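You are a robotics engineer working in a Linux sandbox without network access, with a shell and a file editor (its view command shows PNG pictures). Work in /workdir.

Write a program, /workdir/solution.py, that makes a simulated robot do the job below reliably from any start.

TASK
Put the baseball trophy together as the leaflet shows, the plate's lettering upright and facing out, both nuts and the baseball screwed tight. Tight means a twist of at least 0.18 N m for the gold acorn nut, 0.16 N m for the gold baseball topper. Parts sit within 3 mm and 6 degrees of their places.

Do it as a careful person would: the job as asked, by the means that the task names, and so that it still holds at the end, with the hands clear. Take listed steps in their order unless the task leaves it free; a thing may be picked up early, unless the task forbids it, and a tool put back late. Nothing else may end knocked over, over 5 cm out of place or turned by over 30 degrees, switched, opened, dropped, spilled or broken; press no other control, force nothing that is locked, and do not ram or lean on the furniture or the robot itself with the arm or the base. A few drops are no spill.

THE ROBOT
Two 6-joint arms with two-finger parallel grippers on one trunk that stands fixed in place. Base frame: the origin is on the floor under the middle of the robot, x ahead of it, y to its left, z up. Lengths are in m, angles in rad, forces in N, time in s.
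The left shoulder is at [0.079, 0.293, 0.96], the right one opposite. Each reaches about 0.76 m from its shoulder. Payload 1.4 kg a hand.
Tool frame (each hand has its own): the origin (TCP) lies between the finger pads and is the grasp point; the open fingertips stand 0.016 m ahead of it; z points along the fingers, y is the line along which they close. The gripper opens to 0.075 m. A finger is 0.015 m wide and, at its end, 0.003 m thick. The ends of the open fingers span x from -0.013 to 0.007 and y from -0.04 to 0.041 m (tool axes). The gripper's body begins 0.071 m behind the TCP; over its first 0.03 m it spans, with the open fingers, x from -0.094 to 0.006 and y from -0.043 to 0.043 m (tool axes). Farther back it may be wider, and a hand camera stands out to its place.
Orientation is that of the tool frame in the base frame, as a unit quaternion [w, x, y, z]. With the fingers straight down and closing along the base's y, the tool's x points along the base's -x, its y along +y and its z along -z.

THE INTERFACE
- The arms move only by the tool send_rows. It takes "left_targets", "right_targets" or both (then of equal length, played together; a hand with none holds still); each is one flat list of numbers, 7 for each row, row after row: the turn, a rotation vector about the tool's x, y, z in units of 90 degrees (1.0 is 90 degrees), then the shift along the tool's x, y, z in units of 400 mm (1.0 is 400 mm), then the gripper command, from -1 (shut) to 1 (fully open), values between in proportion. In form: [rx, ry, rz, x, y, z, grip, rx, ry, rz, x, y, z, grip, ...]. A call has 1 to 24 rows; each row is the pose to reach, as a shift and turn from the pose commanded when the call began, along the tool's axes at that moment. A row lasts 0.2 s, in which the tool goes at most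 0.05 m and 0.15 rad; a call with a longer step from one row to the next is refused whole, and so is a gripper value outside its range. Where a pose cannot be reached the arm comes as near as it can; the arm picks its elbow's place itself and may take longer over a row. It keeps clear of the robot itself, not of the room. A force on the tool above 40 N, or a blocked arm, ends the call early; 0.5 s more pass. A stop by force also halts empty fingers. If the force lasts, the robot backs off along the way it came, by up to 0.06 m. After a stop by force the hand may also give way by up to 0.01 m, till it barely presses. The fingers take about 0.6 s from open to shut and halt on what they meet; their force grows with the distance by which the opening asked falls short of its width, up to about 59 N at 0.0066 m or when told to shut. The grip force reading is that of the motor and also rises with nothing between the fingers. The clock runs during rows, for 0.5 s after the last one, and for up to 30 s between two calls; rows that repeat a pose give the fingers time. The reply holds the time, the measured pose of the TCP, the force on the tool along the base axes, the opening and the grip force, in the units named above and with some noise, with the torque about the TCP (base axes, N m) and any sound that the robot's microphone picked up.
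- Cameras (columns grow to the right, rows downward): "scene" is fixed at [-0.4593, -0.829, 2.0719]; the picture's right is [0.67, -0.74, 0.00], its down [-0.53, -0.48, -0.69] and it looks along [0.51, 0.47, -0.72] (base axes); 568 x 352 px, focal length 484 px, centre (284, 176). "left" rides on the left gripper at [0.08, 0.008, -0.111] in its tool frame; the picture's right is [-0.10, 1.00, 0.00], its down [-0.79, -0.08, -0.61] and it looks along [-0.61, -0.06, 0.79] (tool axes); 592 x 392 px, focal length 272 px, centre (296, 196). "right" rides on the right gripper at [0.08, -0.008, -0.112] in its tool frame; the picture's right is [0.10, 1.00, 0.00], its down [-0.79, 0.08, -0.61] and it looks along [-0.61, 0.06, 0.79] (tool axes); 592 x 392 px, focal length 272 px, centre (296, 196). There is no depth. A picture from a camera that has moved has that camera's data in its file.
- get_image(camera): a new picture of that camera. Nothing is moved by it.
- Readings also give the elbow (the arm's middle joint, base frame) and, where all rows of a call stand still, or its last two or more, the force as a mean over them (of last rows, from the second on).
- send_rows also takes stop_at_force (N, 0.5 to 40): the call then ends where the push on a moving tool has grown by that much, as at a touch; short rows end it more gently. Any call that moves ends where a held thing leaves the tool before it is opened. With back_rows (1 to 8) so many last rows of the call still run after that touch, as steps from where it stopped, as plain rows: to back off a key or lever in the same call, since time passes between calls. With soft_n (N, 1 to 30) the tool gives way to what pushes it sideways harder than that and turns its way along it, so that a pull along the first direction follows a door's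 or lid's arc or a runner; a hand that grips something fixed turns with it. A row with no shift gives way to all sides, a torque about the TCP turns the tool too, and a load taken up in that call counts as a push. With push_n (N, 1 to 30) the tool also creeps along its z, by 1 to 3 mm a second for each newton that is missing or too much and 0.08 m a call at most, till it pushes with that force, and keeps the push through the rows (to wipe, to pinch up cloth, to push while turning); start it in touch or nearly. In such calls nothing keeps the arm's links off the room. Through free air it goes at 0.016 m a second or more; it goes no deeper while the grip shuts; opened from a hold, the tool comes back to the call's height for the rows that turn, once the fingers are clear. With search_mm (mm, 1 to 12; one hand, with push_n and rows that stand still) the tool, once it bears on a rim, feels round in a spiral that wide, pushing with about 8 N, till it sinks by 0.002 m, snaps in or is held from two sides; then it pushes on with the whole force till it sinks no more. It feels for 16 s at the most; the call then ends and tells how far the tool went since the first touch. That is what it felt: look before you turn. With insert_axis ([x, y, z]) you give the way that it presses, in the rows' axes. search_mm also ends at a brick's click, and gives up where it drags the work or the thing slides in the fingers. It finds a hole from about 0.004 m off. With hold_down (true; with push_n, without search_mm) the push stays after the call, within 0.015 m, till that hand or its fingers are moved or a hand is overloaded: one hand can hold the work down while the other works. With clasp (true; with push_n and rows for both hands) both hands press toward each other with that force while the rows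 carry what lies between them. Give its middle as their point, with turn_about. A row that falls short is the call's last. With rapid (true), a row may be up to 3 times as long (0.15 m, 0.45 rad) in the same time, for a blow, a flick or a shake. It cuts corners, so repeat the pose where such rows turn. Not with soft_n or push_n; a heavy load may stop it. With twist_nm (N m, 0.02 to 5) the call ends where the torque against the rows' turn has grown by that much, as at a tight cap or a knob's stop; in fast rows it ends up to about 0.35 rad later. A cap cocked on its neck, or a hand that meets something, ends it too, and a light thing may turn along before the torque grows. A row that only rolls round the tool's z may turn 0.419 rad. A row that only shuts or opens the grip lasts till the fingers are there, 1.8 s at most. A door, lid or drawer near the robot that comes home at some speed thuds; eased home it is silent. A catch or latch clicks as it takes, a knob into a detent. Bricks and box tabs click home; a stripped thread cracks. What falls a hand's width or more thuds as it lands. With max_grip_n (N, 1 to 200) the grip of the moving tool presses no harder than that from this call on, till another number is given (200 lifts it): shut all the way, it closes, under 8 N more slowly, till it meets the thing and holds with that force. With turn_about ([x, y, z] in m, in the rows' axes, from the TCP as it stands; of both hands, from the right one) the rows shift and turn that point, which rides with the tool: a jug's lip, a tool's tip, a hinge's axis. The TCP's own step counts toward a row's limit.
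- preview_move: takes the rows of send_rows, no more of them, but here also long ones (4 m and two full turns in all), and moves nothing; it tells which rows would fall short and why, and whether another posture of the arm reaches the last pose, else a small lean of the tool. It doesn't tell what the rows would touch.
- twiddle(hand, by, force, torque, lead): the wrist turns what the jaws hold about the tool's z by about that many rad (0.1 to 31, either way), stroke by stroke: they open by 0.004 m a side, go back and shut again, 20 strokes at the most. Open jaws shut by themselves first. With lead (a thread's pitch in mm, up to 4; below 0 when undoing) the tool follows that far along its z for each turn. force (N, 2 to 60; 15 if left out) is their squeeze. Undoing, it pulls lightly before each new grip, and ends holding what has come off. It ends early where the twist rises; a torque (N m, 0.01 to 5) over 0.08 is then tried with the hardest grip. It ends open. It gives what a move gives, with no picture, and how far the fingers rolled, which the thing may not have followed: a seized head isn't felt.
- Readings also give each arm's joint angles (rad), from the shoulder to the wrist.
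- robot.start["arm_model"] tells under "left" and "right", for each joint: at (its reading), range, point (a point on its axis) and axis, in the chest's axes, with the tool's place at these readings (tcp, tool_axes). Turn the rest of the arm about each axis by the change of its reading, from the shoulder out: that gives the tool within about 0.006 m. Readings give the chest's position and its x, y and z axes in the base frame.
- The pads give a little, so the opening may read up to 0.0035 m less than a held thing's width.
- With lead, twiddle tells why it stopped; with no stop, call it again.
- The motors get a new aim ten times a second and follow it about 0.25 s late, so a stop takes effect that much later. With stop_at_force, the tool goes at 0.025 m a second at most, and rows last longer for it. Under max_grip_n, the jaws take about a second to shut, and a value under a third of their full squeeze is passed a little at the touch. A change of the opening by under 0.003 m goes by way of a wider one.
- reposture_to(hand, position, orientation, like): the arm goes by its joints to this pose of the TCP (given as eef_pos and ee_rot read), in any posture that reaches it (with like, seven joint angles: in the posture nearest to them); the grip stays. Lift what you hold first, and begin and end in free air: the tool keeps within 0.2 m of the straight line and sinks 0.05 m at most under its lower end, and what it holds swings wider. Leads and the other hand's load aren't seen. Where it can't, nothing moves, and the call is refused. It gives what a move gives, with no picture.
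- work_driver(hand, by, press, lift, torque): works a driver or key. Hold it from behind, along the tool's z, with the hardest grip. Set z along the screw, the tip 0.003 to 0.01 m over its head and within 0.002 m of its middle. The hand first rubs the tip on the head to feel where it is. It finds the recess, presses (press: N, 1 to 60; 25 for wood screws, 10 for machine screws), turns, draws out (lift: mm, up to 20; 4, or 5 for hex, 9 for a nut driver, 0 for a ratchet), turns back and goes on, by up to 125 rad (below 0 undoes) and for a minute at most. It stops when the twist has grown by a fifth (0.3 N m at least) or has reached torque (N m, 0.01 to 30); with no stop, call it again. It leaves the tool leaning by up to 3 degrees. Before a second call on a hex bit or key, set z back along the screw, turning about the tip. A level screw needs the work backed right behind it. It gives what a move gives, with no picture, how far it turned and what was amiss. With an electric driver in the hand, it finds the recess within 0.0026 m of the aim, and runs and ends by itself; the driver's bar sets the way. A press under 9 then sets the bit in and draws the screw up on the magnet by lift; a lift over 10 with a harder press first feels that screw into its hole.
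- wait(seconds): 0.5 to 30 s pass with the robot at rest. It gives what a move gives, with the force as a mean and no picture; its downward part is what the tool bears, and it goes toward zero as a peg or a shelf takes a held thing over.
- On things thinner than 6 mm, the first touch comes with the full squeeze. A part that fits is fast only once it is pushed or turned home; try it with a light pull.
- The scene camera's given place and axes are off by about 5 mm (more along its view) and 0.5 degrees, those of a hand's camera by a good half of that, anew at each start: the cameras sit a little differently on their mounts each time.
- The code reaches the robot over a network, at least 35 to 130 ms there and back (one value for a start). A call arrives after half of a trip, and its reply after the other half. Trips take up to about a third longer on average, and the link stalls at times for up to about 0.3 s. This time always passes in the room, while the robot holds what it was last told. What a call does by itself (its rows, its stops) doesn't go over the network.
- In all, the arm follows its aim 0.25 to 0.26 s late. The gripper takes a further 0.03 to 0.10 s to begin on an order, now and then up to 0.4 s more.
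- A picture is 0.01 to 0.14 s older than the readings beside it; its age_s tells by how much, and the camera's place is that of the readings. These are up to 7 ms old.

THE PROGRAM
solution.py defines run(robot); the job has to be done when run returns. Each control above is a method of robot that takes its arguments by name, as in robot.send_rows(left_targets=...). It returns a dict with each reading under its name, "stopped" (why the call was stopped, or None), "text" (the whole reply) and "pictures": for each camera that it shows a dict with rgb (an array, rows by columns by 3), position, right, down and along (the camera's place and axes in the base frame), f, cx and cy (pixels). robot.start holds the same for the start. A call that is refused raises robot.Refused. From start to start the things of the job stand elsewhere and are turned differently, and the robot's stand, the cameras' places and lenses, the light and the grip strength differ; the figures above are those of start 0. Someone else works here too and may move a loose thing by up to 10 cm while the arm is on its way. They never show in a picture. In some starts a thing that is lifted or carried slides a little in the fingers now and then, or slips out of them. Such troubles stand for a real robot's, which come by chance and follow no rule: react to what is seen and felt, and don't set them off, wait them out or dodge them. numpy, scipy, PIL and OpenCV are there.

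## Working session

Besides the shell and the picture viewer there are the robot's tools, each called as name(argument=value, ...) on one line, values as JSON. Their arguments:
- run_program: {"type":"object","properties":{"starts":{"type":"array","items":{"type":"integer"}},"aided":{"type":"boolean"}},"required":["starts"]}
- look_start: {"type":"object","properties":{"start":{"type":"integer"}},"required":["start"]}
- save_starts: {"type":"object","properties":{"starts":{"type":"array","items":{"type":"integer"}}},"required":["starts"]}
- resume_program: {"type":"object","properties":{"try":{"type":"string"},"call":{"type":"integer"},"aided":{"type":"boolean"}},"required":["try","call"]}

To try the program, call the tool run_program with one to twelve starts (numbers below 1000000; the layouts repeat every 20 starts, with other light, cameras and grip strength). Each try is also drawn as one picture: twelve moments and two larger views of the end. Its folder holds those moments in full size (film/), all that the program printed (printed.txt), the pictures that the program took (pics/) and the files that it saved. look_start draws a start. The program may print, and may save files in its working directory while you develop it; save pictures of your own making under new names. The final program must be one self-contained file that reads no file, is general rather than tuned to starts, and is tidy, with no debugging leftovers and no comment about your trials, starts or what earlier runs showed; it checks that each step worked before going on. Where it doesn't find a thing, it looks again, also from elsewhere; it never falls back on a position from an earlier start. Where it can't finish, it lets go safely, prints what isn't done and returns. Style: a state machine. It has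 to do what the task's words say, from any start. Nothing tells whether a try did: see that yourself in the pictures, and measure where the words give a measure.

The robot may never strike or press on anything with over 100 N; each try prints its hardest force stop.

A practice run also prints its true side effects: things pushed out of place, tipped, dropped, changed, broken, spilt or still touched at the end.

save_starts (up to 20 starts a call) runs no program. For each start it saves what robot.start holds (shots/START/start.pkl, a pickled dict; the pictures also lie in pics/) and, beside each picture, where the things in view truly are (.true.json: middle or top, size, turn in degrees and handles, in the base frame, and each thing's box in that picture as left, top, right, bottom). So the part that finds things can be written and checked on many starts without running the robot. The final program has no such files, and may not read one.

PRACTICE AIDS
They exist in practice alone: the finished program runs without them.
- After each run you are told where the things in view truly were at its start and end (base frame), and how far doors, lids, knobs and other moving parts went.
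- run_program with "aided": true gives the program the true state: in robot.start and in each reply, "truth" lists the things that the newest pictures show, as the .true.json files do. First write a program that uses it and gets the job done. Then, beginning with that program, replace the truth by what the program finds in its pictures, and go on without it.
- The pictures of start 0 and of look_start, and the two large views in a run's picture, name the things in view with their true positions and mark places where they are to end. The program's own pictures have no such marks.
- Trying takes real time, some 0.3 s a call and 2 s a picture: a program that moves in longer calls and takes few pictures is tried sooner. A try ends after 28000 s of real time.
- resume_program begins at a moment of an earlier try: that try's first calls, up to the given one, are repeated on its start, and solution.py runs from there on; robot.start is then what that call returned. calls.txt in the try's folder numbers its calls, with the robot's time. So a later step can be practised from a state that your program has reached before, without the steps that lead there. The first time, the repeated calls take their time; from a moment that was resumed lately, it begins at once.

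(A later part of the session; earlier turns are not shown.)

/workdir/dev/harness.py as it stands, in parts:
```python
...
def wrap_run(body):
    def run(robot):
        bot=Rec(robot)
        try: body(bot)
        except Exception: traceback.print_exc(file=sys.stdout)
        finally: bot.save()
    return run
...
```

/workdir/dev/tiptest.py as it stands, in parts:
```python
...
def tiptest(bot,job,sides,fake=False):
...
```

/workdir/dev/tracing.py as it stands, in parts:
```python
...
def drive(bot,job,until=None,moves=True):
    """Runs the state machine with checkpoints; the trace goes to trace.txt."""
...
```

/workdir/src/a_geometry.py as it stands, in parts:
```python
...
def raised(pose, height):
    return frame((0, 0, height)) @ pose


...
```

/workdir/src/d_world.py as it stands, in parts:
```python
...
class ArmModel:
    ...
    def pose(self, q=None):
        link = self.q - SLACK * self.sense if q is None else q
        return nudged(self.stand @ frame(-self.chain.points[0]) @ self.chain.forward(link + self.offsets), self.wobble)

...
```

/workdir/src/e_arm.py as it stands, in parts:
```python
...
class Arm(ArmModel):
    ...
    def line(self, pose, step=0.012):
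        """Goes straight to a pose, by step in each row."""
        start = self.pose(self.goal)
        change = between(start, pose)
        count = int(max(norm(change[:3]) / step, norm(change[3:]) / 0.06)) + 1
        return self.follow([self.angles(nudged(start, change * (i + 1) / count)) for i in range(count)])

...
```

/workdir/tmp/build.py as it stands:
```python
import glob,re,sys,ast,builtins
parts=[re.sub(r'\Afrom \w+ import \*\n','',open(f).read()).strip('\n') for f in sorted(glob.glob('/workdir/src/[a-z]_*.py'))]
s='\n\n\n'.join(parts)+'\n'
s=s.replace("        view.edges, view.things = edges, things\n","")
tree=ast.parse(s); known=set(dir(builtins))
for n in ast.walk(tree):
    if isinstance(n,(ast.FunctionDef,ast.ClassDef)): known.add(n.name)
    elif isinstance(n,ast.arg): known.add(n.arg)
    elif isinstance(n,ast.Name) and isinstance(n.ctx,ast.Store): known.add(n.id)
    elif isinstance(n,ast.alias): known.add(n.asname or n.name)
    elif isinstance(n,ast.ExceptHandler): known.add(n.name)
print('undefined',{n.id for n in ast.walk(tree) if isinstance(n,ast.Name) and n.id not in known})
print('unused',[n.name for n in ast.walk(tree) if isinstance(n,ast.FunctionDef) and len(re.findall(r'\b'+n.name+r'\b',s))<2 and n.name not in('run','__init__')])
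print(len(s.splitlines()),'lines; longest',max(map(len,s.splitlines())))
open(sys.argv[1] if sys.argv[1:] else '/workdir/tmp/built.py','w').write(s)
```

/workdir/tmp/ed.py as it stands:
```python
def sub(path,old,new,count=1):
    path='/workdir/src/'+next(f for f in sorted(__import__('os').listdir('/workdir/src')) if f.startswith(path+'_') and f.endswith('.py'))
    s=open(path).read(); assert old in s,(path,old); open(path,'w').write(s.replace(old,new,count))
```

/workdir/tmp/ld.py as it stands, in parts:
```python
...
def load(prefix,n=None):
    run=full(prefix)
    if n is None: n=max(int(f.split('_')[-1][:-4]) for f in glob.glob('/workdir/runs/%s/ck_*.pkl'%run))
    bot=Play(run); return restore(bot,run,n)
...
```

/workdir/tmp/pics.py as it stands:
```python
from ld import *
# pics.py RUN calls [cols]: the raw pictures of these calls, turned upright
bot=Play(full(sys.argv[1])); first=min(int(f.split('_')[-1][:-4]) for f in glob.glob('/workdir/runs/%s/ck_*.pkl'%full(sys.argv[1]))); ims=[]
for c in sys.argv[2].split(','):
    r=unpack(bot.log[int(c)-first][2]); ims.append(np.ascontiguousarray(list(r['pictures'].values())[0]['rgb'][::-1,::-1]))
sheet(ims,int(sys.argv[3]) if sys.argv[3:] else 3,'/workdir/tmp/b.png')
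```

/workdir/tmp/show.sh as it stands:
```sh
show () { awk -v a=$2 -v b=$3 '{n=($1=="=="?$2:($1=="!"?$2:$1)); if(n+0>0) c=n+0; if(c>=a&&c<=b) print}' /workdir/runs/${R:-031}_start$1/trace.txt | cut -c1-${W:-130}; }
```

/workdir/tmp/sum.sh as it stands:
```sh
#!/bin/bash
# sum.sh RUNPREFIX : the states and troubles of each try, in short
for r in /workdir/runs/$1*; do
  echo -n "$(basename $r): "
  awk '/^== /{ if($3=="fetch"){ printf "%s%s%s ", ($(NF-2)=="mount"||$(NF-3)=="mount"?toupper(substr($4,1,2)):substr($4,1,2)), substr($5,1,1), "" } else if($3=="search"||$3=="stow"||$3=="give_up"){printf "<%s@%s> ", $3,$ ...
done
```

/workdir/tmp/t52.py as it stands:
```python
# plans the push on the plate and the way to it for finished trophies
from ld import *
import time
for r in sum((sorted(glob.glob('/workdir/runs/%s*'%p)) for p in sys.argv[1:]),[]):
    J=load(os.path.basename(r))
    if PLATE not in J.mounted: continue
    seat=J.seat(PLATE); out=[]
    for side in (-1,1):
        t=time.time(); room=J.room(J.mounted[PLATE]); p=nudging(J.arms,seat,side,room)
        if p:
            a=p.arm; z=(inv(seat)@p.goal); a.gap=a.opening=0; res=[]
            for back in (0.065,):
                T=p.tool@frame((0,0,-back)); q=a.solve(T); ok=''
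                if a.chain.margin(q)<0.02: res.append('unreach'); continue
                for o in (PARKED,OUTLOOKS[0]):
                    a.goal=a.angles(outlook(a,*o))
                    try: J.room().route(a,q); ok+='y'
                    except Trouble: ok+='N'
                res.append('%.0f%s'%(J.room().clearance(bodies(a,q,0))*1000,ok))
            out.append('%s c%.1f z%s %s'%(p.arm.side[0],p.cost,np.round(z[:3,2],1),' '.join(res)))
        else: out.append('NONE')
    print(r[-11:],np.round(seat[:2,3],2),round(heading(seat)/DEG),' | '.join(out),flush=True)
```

View /workdir/tmp/b.png

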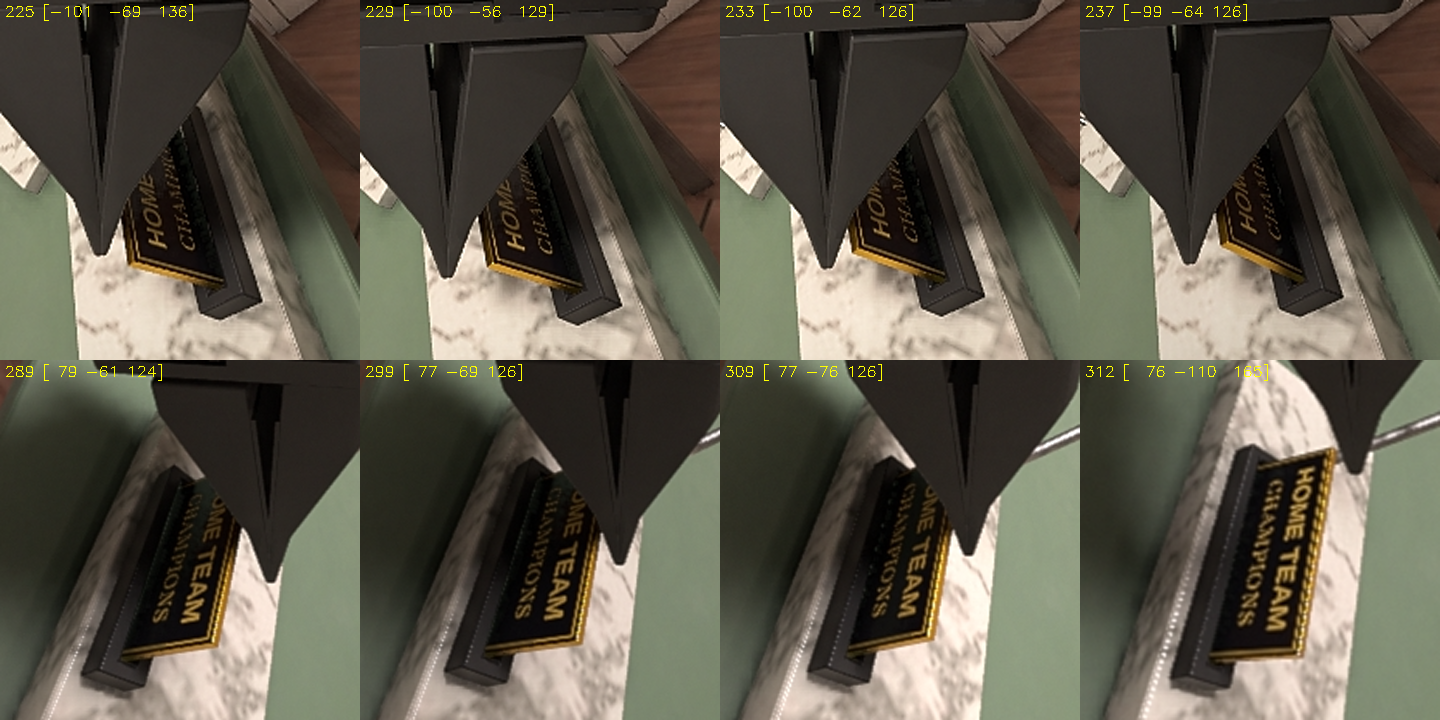

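```bash
cd /workdir/tmp && python - <<'E'
from ed import sub
sub('h','''        for arm, along in itertools.product(arms, (-0.022, 0, 0.022)):
''','''        # Toward the end that is far from the camera, the fingers do not hide the plate.
        for arm, along in itertools.product(arms, np.array([-0.006, -0.016]) * np.sign(attitude[0, 0])):
''')
sub('i','''        arm.line(pose, 0.004)
        arm.line(pose @ clear, 0.006)
''','''        if side > 0:
            arm.line(raised(arm.pose(arm.goal), 0.01), 0.004)
        arm.line(pose @ clear, 0.006)
''')
sub('i','for count in range(14):','for count in range(16):')
sub('g','shown.sum() < 10 or eye','shown.sum() < 8 or eye')
E
sed -i 's/z=(inv(seat)@p.goal)/z=(inv(seat)@p.tool)/' t52.py; timeout 550 python t52.py 042_ 038_
```

```text
042_start60 [ 0.35 -0.19] -93 l c0.4 z[ 0.2  0.6 -0.8] 25yy | l c0.9 z[ 0.2  0.7 -0.6] 29yy
042_start61 [ 0.39 -0.19] -93 r c0.5 z[-0.   0.6 -0.8] 30yy | r c1.0 z[-0.   0.7 -0.7] 30yy
042_start62 [0.32 0.  ] -97 r c0.3 z[ 0.1  0.5 -0.9] 19yy | r c0.8 z[ 0.   0.7 -0.7] 20yy
042_start65 [ 0.31 -0.1 ] -98 r c0.7 z[ 0.1  0.5 -0.9] 11yy | r c0.9 z[-0.   0.7 -0.7] 16yy
042_start67 [ 0.35 -0.2 ] -95 r c0.5 z[ 0.   0.5 -0.9] 30yy | r c1.0 z[ 0.   0.8 -0.6] 26yy
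042_start70 [ 0.31 -0.16] -94 r c0.8 z[ 0.1  0.5 -0.9] 10yy | r c0.9 z[ 0.   0.7 -0.7] 22yy
042_start71 [ 0.34 -0.2 ] -95 r c0.5 z[-0.   0.5 -0.9] 30yy | r c0.9 z[-0.   0.7 -0.7] 15yy
042_start72 [ 0.31 -0.15] -97 r c0.7 z[ 0.1  0.5 -0.9] 11yy | r c0.9 z[ 0.   0.7 -0.7] 18yy
042_start73 [ 0.38 -0.16] -92 l c0.4 z[ 0.1  0.5 -0.9] 30yy | r c0.9 z[ 0.   0.7 -0.7] 30yy
042_start74 [ 0.31 -0.18] -95 r c0.8 z[ 0.1  0.5 -0.9] 9yy | r c0.9 z[ 0.   0.7 -0.7] 19yy
042_start77 [ 0.37 -0.26] -93 r c0.5 z[ 0.   0.6 -0.8] 30yy | r c1.0 z[ 0.   0.7 -0.7] 30yy
042_start97 [ 0.37 -0.25] -94 r c0.5 z[ 0.   0.6 -0.8] 30yy | r c1.0 z[ 0.   0.7 -0.7] 30yy
038_start42 [0.31 0.01] -100 r c0.4 z[ 0.1  0.5 -0.9] 21yy | r c0.8 z[-0.   0.7 -0.7] 22yy
038_start43 [ 0.35 -0.18] -97 l c0.4 z[ 0.1  0.5 -0.8] 30yy | r c0.9 z[ 0.   0.8 -0.6] 22yy
038_start44 [ 0.33 -0.19] -96 r c0.4 z[-0.   0.5 -0.9] 28yy | r c0.9 z[-0.   0.7 -0.7] 13yy
038_start45 [ 0.31 -0.09] -97 r c0.7 z[ 0.1  0.5 -0.9] 10yy | r c0.8 z[-0.   0.7 -0.7] 19yy
038_start46 [ 0.32 -0.16] -94 r c0.4 z[ 0.1  0.5 -0.9] 17yy | r c0.9 z[-0.   0.7 -0.7] 21yy
038_start48 [ 0.35 -0.18] -93 l c0.4 z[ 0.2  0.6 -0.8] 23yy | l c1.0 z[ 0.2  0.7 -0.6] 27yy
038_start49 [ 0.39 -0.22] -113 r c0.4 z[-0.   0.6 -0.8] 30yy | r c0.8 z[ 0.   0.8 -0.6] 30yy
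038_start55 [ 0.31 -0.16] -95 r c0.4 z[ 0.1  0.5 -0.9] 17yy | r c0.9 z[-0.   0.7 -0.7] 21yy
038_start56 [ 0.34 -0.2 ] -85 r c0.5 z[ 0.   0.5 -0.9] 27yy | l c0.9 z[ 0.2  0.7 -0.7] 19yy
038_start57 [ 0.37 -0.26] -93 r c0.5 z[ 0.   0.6 -0.8] 30yy | r c1.1 z[-0.   0.8 -0.6] 30yy
038_start58 [ 0.33 -0.18] -93 r c0.4 z[-0.   0.5 -0.9] 30yy | r c0.9 z[-0.   0.7 -0.7] 17yy
038_start59 [ 0.33 -0.16] -94 l c0.4 z[ 0.1  0.5 -0.9] 24yy | l c0.8 z[ 0.   0.7 -0.7] 17yy
```

```bash
cd /workdir && cp -r src bak/src_8 && cat > solution.py <<'E'
import sys; sys.path.insert(0,'/workdir/dev')
from tiptest import *
def body(bot):
    job=Job(bot); drive(bot,job); tiptest(bot,job,[-1,1,-1,1])
run=wrap_run(body)
E
```

```text
(no output)
```

run_program(starts=[107,73,74,65], aided=true)

```text
start 107: the program ran to its end; ended at 1642 s after 950 calls; force stops 0; side effects: none; picture: runs/050_start107/film.png
truly, at the start (base frame, m): lettered plate middle [0.459, 0.089, 0.744], turned -83.0 degrees; gold foot ring middle [0.692, 0.106, 0.728], turned 55.0 degrees; red column middle [0.643, 0.063, 0.762], turned -106.0 degrees; gold foot ring middle [0.489, -0.218, 0.728], turned 66.0 degrees; red column middle [0.408, -0.137, 0.762], turned -156.0 degrees; marble top slab middle [0.427, -0.361, 0.733], turned 63.0 degrees; gold acorn nut middle [0.454, 0.221, 0.74], turned -33.0 degrees; gold acorn nut middle [0.634, -0.348, 0.74], turned -77.0 degrees; gold baseball topper middle [0.409, -0.026, 0.763], turned 96.0 degrees; slotted block middle [0.459, 0.089, 0.726], turned -83.0 degrees; marble trophy base middle [0.575, -0.092, 0.796], turned -93.0 degrees
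truly, at the end (base frame, m): lettered plate middle [0.371, -0.329, 0.766], turned -103.0 degrees; gold foot ring middle [0.398, -0.398, 0.752], turned -11.0 degrees; red column middle [0.397, -0.399, 0.802], turned -147.0 degrees; gold foot ring middle [0.424, -0.277, 0.752], turned 98.0 degrees; red column middle [0.425, -0.278, 0.802], turned -170.0 degrees; marble top slab middle [0.411, -0.338, 0.858], turned 78.0 degrees; gold acorn nut middle [0.397, -0.398, 0.877], turned -177.0 degrees; gold baseball topper middle [0.411, -0.338, 0.9], turned 39.0 degrees; marble trophy base middle [0.401, -0.335, 0.796], turned -103.0 degrees
667 follow r err [-1.6 -0.4 -2.3] [ 0.1  0.1 -0. ] trim [0 0 0 0 0 0] F [-1.  2. -1.]
The trophy is together.

to -1 709 [8] stra 737 [0]; stra 738 [0]; 
to 1 767 [5] stra 795 [0]; stra 796 [0]; 
to -1 844 [9] stra 871 [0]; stra 872 [0]; 
to 1 906 [8] stra 941 [0]; stra 942 [0];

start 73: the program ran to its end; ended at 1991 s after 1142 calls; force stops 0; side effects: none; picture: runs/050_start73/film.png
truly, at the start (base frame, m): lettered plate middle [0.43, 0.02, 0.744], turned -124.0 degrees; gold foot ring middle [0.554, 0.126, 0.728], turned 21.0 degrees; red column middle [0.736, 0.123, 0.762], turned 53.0 degrees; gold foot ring middle [0.561, -0.292, 0.728], turned 52.0 degrees; red column middle [0.358, -0.255, 0.762], turned 61.0 degrees; marble top slab middle [0.494, -0.359, 0.733], turned -58.0 degrees; gold acorn nut middle [0.513, 0.066, 0.74], turned -63.0 degrees; gold acorn nut middle [0.644, -0.325, 0.74], turned 10.0 degrees; gold baseball topper middle [0.486, 0.313, 0.763], turned 172.0 degrees; slotted block middle [0.43, 0.02, 0.726], turned -124.0 degrees; marble trophy base middle [0.575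, -0.092, 0.796], turned -93.0 degrees
truly, at the end (base frame, m): gold foot ring middle [0.401, -0.219, 0.752], turned -50.0 degrees; red column middle [0.401, -0.22, 0.802], turned 90.0 degrees; gold foot ring middle [0.422, -0.097, 0.752], turned -33.0 degrees; red column middle [0.421, -0.097, 0.802], turned 35.0 degrees; marble top slab middle [0.411, -0.158, 0.858], turned -99.0 degrees; gold acorn nut middle [0.422, -0.097, 0.877], turned -114.0 degrees; gold acorn nut middle [0.401, -0.219, 0.877], turned -66.0 degrees; gold baseball topper middle [0.411, -0.158, 0.9], turned 87.0 degrees
907 follow r err [0.4 1.8 0.8] [0.1 0.1 0.1] trim [0 0 0 0 0 0] F [ 0. -1.  0.]
The trophy is together.

to -1 932 [6] stra 959 [0]; stra 960 [0]; 
to 1 988 [9] stra 1012 [0]; stra 1013 [0]; 
to -1 1053 [6] stra 1077 [0]; stra 1078 [0]; 
to 1 1109 [9] stra 1135 [0]; stra 1136 [0];

start 74: the program ran to its end; ended at 1726 s after 987 calls; force stops 0; side effects: none; picture: runs/050_start74/film.png
truly, at the start (base frame, m): lettered plate middle [0.38, -0.01, 0.744], turned -125.0 degrees; gold foot ring middle [0.468, 0.027, 0.728], turned 58.0 degrees; red column middle [0.582, 0.138, 0.762], turned 50.0 degrees; gold foot ring middle [0.488, -0.342, 0.728], turned 34.0 degrees; red column middle [0.547, -0.401, 0.762], turned -170.0 degrees; marble top slab middle [0.385, -0.443, 0.733], turned -86.0 degrees; gold acorn nut middle [0.58, 0.024, 0.74], turned 67.0 degrees; gold acorn nut middle [0.574, -0.458, 0.74], turned 153.0 degrees; gold baseball topper middle [0.441, 0.284, 0.763], turned 88.0 degrees; slotted block middle [0.38, -0.01, 0.726], turned -125.0 degrees; marble trophy base middle [0.504, -0.162, 0.796], turned -93.0 degrees
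truly, at the end (base frame, m): lettered plate middle [0.311, -0.181, 0.766], turned -93.0 degrees; gold foot ring middle [0.347, -0.246, 0.752], turned 102.0 degrees; red column middle [0.348, -0.245, 0.802], turned -49.0 degrees; gold foot ring middle [0.356, -0.122, 0.752], turned -30.0 degrees; red column middle [0.354, -0.121, 0.802], turned 147.0 degrees; marble top slab middle [0.351, -0.183, 0.858], turned -93.0 degrees; gold acorn nut middle [0.348, -0.245, 0.877], turned 8.0 degrees; gold acorn nut middle [0.355, -0.121, 0.877], turned 52.0 degrees; gold baseball topper middle [0.351, -0.183, 0.9], turned 25.0 degrees; folded grey jeans middle [0.55, 0.607, 0.76], turned -92.0 degrees; marble trophy base middle [0.341, -0.183, 0.796], turned -93.0 degrees
716 follow r err [ 0.2 -0.9 -1.1] [ 0.4  0.1 -0.1] trim [0 0 0 0 0 0] F [-1.  3. -2.]
The trophy is together.

to -1 750 [8] stra 779 [0]; stra 780 [0]; 
to 1 818 [9] stra 847 [0]; stra 848 [0]; 
to -1 894 [9] stra 920 [0]; stra 921 [0]; 
to 1 954 [6] stra 980 [0]; stra 981 [0];

start 65: the program ran to its end; ended at 1578 s after 899 calls; force stops 0; side effects: none; picture: runs/050_start65/film.png
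truly, at the start (base frame, m): lettered plate middle [0.437, 0.12, 0.744], turned -113.0 degrees; gold foot ring middle [0.627, 0.099, 0.728], turned 66.0 degrees; red column middle [0.394, 0.033, 0.762], turned -94.0 degrees; gold foot ring middle [0.435, -0.231, 0.728], turned 61.0 degrees; red column middle [0.427, -0.421, 0.762], turned -115.0 degrees; marble top slab middle [0.336, -0.317, 0.733], turned 98.0 degrees; gold acorn nut middle [0.568, 0.049, 0.74], turned 107.0 degrees; gold acorn nut middle [0.55, -0.321, 0.74], turned -44.0 degrees; gold baseball topper middle [0.488, 0.237, 0.763], turned 100.0 degrees; slotted block middle [0.437, 0.12, 0.726], turned -113.0 degrees; marble trophy base middle [0.504, -0.092, 0.796], turned -93.0 degrees
truly, at the end (base frame, m): lettered plate middle [0.298, -0.091, 0.766], turned -99.0 degrees; gold foot ring middle [0.328, -0.16, 0.752], turned -52.0 degrees; red column middle [0.328, -0.159, 0.802], turned 171.0 degrees; gold foot ring middle [0.348, -0.037, 0.752], turned 66.0 degrees; red column middle [0.348, -0.036, 0.802], turned -95.0 degrees; marble top slab middle [0.338, -0.097, 0.858], turned 81.0 degrees; gold acorn nut middle [0.328, -0.159, 0.877], turned 20.0 degrees; gold acorn nut middle [0.348, -0.037, 0.877], turned -122.0 degrees; gold baseball topper middle [0.338, -0.097, 0.9], turned 59.0 degrees; folded grey jeans middle [0.55, 0.678, 0.76], turned -92.0 degrees; folded grey jeans middle [0.558, 0.679, 0.733], turned -95.0 degrees
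632 follow r err [-2.1 -0.1  1.8] [-0.5  0.5 -0.1] trim [0 0 0 0 0 0] F [ 2.  0. -2.]
The trophy is together.

to -1 671 [8] stra 701 [0]; stra 702 [0]; 
to 1 737 [8] stra 767 [0]; stra 768 [0]; 
to -1 798 [7] stra 829 [0]; stra 830 [0]; 
to 1 865 [8] stra 893 [0]; stra 894 [0];
```

```bash
cd /workdir && bash tmp/sum.sh 050_ && grep -c Trouble runs/050_*/trace2.txt; grep -h 'Not seen\|together' runs/050_*/trace2.txt; python tmp/t50.py 050; python tmp/build.py /workdir/solution.py && cp solution.py bak/built_051.py && cp -r src bak/src_9 && wc -l solution.py && awk 'length>120' solution.py; python -m pyflakes solution.py 2>&1 | head; python -c "import solution"
```

```text
050_start107: slr 
    !!25: the slab is not where it should be
    <search@30> rir <search@49> slr <search@71> bar PLr RIr tor col ril rir COr cor SLr nur NUr nul nur TOr 
050_start65: bar plr RIr ril RIr COr COr slr NUr nur NUr tor tor 
050_start73: cor bar PLr rir rir RIr cor col 
    !!328: the column is not where it should be
    <search@336> COr SLr nur nur nur NUr 
    !!590: the nut is not where it should be
    <search@734> tol tor TOr 
050_start74: bar PLr RIr RIr COr col COr SLr NUr nur NUr tor TOr 
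runs/050_start107/trace2.txt:0
runs/050_start65/trace2.txt:0
runs/050_start73/trace2.txt:0
runs/050_start74/trace2.txt:0
The trophy is together.
The trophy is together.
The trophy is together.
The trophy is together.
50_start107 133 turn [-1.  0.  1.] 56fsl:0.00 64fsl:0.00 199ferry:0.20
050_start65 143 turn [ 0. -5. -1.] 181ferry:0.26 193fri:0.00 289fnu:0.00 295fnu:0.00 409fnu:0.11 411fnu:0.00 418fnu:0.00 536fto:0.07 538fto:0.00 543fto:0.00
050_start73 188 turn [-1. -3. -1.  0.] 221fri:0.26 375fsl:0.24 377fsl:0.15 382fsl:0.16 439ferry:0.00 444ferry:0.00 732T:0.23 735search:0.27 736confirm:0.28
050_start74 170 turn [-1.  1.  0.] 265fco:0.29 267fco:0.00 273fco:0.00 339fsl:0.00 363fnu:0.00 365fnu:0.00 372fnu:0.00
undefined set()
unused []
2088 lines; longest 120
2088 solution.py
python3.13: No module named pyflakes
```

```bash
cd /workdir && source tmp/show.sh; W=120 R=050 show 73 588 760 | grep -v 'over' | awk '/swing/{printf "%s/%s ", $2,$4; next} /follow|grip/{next} /stopped/{printf "!%s ", $7; next} {print}' | head -50
```

```text
== 589 confirm
590 look r ba0.49 nu0.79 sl0.94 
== 590 tighten
593 look r ba0.75 bl0.87 nu0.95 ri0.82 to0.95 nu0.82 
595 look r ba0.53 bl1.00 ri0.46 to1.00 co0.30 nu0.76 
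-1.68/0.05 2.05/0.02 602 look r ba0.46 bl0.88 ri0.60 to0.98 nu0.72 
-1.68/0.04 2.05/-0.04 609 look r ba0.43 bl0.94 ri0.69 to0.98 co0.38 nu0.74 
-1.68/0.06 2.05/-0.03 616 look r ba0.38 bl0.97 ri0.75 to1.00 nu0.75 
-1.68/0.03 2.05/-0.09 623 look r ba0.52 bl1.00 ri0.74 to0.96 co0.30 nu0.75 
-1.68/0.06 2.05/-0.03 630 look r ba0.42 bl0.97 ri0.75 to1.00 nu0.74 
-1.68/0.06 2.05/-0.02 637 look r ba0.47 bl0.97 ri0.69 to1.00 co0.33 nu0.75 
-1.68/0.08 2.05/-0.06 644 look r ba0.59 bl0.91 ri0.75 to0.96 nu0.60 
-1.68/0.07 2.05/-0.01 651 look r ba0.62 bl1.00 ri0.69 to1.00 nu0.65 
-1.68/0.09 2.05/-0.03 658 look r ba0.42 bl0.97 ri0.68 to1.00 co0.29 nu0.71 
!17 0.48/0.16 0.44/0.21 0.40/0.21 0.36/0.21 0.32/0.22 0.28/0.16 0.24/0.20 0.20/0.24 0.16/0.24 0.12/0.21 0.08/0.21 0.04/0.20 0.00/0.25 -0.04/0.23 -0.08/0.23 -0.12/0.26 -0.16/0.27 -0.20/0.28 -0.24/0.29 -0.28/0.25 -0.32/0.28 -0.36/0.30 -0.40/0.31 -0.44/0.25 -0.48/0.30 -0.52/0.29 -0.56/0.32 -0.60/0.29 -0.64/0.28 -0.68/0.29 -0.72/0.31 -0.76/0.29 -0.80/0.27 -0.84/0.26 -0.88/0.23 -0.92/0.27 -0.96/0.30 -1.00/0.29 -1.04/0.30 -1.08/0.32 -1.12/0.32 -1.16/0.30 -1.20/0.26 -1.24/0.29 -1.28/0.31 -1.32/0.29 -1.36/0.33 -1.40/0.29 -1.44/0.31 -1.48/0.31 -1.52/0.27 -1.56/0.25 -1.60/0.30 -1.64/0.27 -1.68/0.23 -1.72/0.25 -1.76/0.25 -1.80/0.22 -1.84/0.22 -1.88/0.25 -1.92/0.23 -1.96/0.25 -2.00/0.26 -2.04/0.29 -2.08/0.26 -2.12/0.22 2.05/-0.01 732 look r ba0.23 bl1.00 ri0.95 ri0.33 to0.98 co0.00 nu0.00 
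Trouble: the nut is not where it should be
== 734 search
735 look r ba0.27 bl0.94 ri0.63 to0.95 nu0.82 
== 735 choose
== 735 confirm
736 look r ba0.28 bl0.94 ri0.61 to0.93 nu0.73 
== 736 tighten
738 look r ba0.53 bl0.66 nu0.86 ri0.76 to1.00 nu0.63 
740 look r ba0.40 bl0.97 ri0.75 nu0.67 ri0.72 to1.00 nu0.82 
2.01/0.27 1.97/0.26 1.93/0.35 1.89/0.46 749 look r ba0.77 bl0.91 ri0.66 to0.95 nu0.57 
== 749 choose
== 749 fetch topper left [0.49 0.32] tilt 0 ferry [0.44 0.16]
754 look l to0.90 
756 look l to0.88 
757 settle l err [-0.8 -0.7 -0.6] [-0. -0.  0.] trim [0 0 0 0 0 0] F [-2. -0.  0.]
```

```bash
cd /workdir/tmp && python - <<'E'
from ld import *
L=pickle.load(open('/workdir/runs/050_start73/log.pkl','rb'))
for k in (595,644,651,658,662,670,690,710,728,732,735,740,749):
    r=L[k][2]; print(k,L[k][0],[(t['name'][-4:],t['centre'],t['yaw'],t['tilt']) for t in r.get('truth',[]) if any(w in t['name'] for w in('nut','slab','base'))],r.get('right_finger_gap'),np.round(r.get('right_force',0)),np.round(r.get('right_moment',0),2))
E
python pics.py 050_start73 651,658,732,735,740,749
```

```text
595 get_image [('slab', [0.416, -0.161, 0.858], -95.0, 0), (' nut', [0.421, -0.1, 0.877], -110.0, 0), (' nut', [0.412, -0.224, 0.883], -54.0, 0), ('pper', [0.486, 0.313, 0.763], 172.0, 0), ('base', [0.407, -0.161, 0.796], -95.0, 0)] None 0 0
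644 get_image [('slab', [0.418, -0.162, 0.858], -93.0, 0), (' nut', [0.422, -0.101, 0.877], -108.0, 0), (' nut', [0.415, -0.224, 0.879], -109.0, 0), ('pper', [0.486, 0.313, 0.763], 172.0, 0), ('base', [0.408, -0.162, 0.796], -93.0, 0)] None 0 0
651 get_image [('slab', [0.418, -0.162, 0.858], -93.0, 0), (' nut', [0.422, -0.101, 0.877], -108.0, 0), (' nut', [0.415, -0.225, 0.878], 38.0, 0), ('pper', [0.486, 0.313, 0.763], 172.0, 0), ('base', [0.409, -0.162, 0.796], -93.0, 0)] None 0 0
658 get_image [('slab', [0.418, -0.162, 0.858], -93.0, 0), (' nut', [0.422, -0.101, 0.877], -108.0, 0), (' nut', [0.415, -0.225, 0.877], -177.0, 0), ('pper', [0.486, 0.313, 0.763], 172.0, 0), ('base', [0.409, -0.162, 0.796], -93.0, 0)] None 0 0
662 send_rows [('slab', [0.418, -0.162, 0.858], -94.0, 0), (' nut', [0.422, -0.101, 0.877], -108.0, 0), (' nut', [0.415, -0.224, 0.877], 92.0, 0), ('pper', [0.486, 0.313, 0.763], 172.0, 0), ('base', [0.409, -0.162, 0.796], -93.0, 0)] 0.0253 [ 0. -1. -4.] [ 0.16 -0.27  0.16]
670 send_rows [('slab', [0.418, -0.162, 0.858], -94.0, 0), (' nut', [0.422, -0.101, 0.877], -108.0, 0), (' nut', [0.415, -0.224, 0.877], 74.0, 0), ('pper', [0.486, 0.313, 0.763], 172.0, 0), ('base', [0.408, -0.162, 0.796], -93.0, 0)] 0.0253 [-4.  0. -0.] [-0.08 -0.03  0.24]
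690 send_rows [('slab', [0.417, -0.162, 0.858], -94.0, 0), (' nut', [0.422, -0.1, 0.877], -109.0, 0), (' nut', [0.412, -0.224, 0.877], 28.0, 0), ('pper', [0.486, 0.313, 0.763], 172.0, 0), ('base', [0.407, -0.161, 0.796], -94.0, 0)] 0.0252 [ 4. -1.  0.] [ 0.3  -0.33  0.28]
710 send_rows [('slab', [0.415, -0.16, 0.858], -98.0, 2), (' nut', [0.424, -0.098, 0.877], -113.0, 1), (' nut', [0.406, -0.221, 0.877], -18.0, 1), ('pper', [0.486, 0.313, 0.763], 172.0, 0), ('base', [0.404, -0.158, 0.797], -98.0, 1)] 0.0252 [ 2. -0.  0.] [ 0.23 -0.28  0.31]
728 send_rows [('slab', [0.416, -0.16, 0.859], -98.0, 2), (' nut', [0.426, -0.098, 0.878], -113.0, 2), (' nut', [0.408, -0.221, 0.877], -59.0, 2), ('pper', [0.486, 0.313, 0.763], 172.0, 0), ('base', [0.404, -0.158, 0.797], -98.0, 2)] 0.0252 [-0. -2.  0.] [ 0.11 -0.39  0.  ]
732 get_image [('slab', [0.412, -0.159, 0.858], -98.0, 0), (' nut', [0.421, -0.098, 0.877], -113.0, 0), (' nut', [0.403, -0.22, 0.877], -59.0, 0), ('pper', [0.486, 0.313, 0.763], 172.0, 0), ('base', [0.402, -0.158, 0.796], -98.0, 0)] None 0 0
735 get_image [('slab', [0.412, -0.159, 0.858], -98.0, 0), (' nut', [0.421, -0.098, 0.877], -113.0, 0), (' nut', [0.403, -0.22, 0.877], -59.0, 0), ('pper', [0.486, 0.313, 0.763], 172.0, 0), ('base', [0.402, -0.158, 0.796], -98.0, 0)] None 0 0
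740 get_image [('slab', [0.412, -0.159, 0.858], -98.0, 0), (' nut', [0.421, -0.098, 0.877], -113.0, 0), (' nut', [0.403, -0.22, 0.877], -59.0, 0), ('pper', [0.486, 0.313, 0.763], 172.0, 0), ('base', [0.402, -0.158, 0.796], -98.0, 0)] None 0 0
749 get_image [('slab', [0.411, -0.158, 0.858], -99.0, 0), (' nut', [0.421, -0.097, 0.877], -114.0, 0), (' nut', [0.401, -0.22, 0.877], -65.0, 0), ('pper', [0.486, 0.313, 0.763], 172.0, 0), ('base', [0.401, -0.157, 0.796], -99.0, 0)] None 0 0
```

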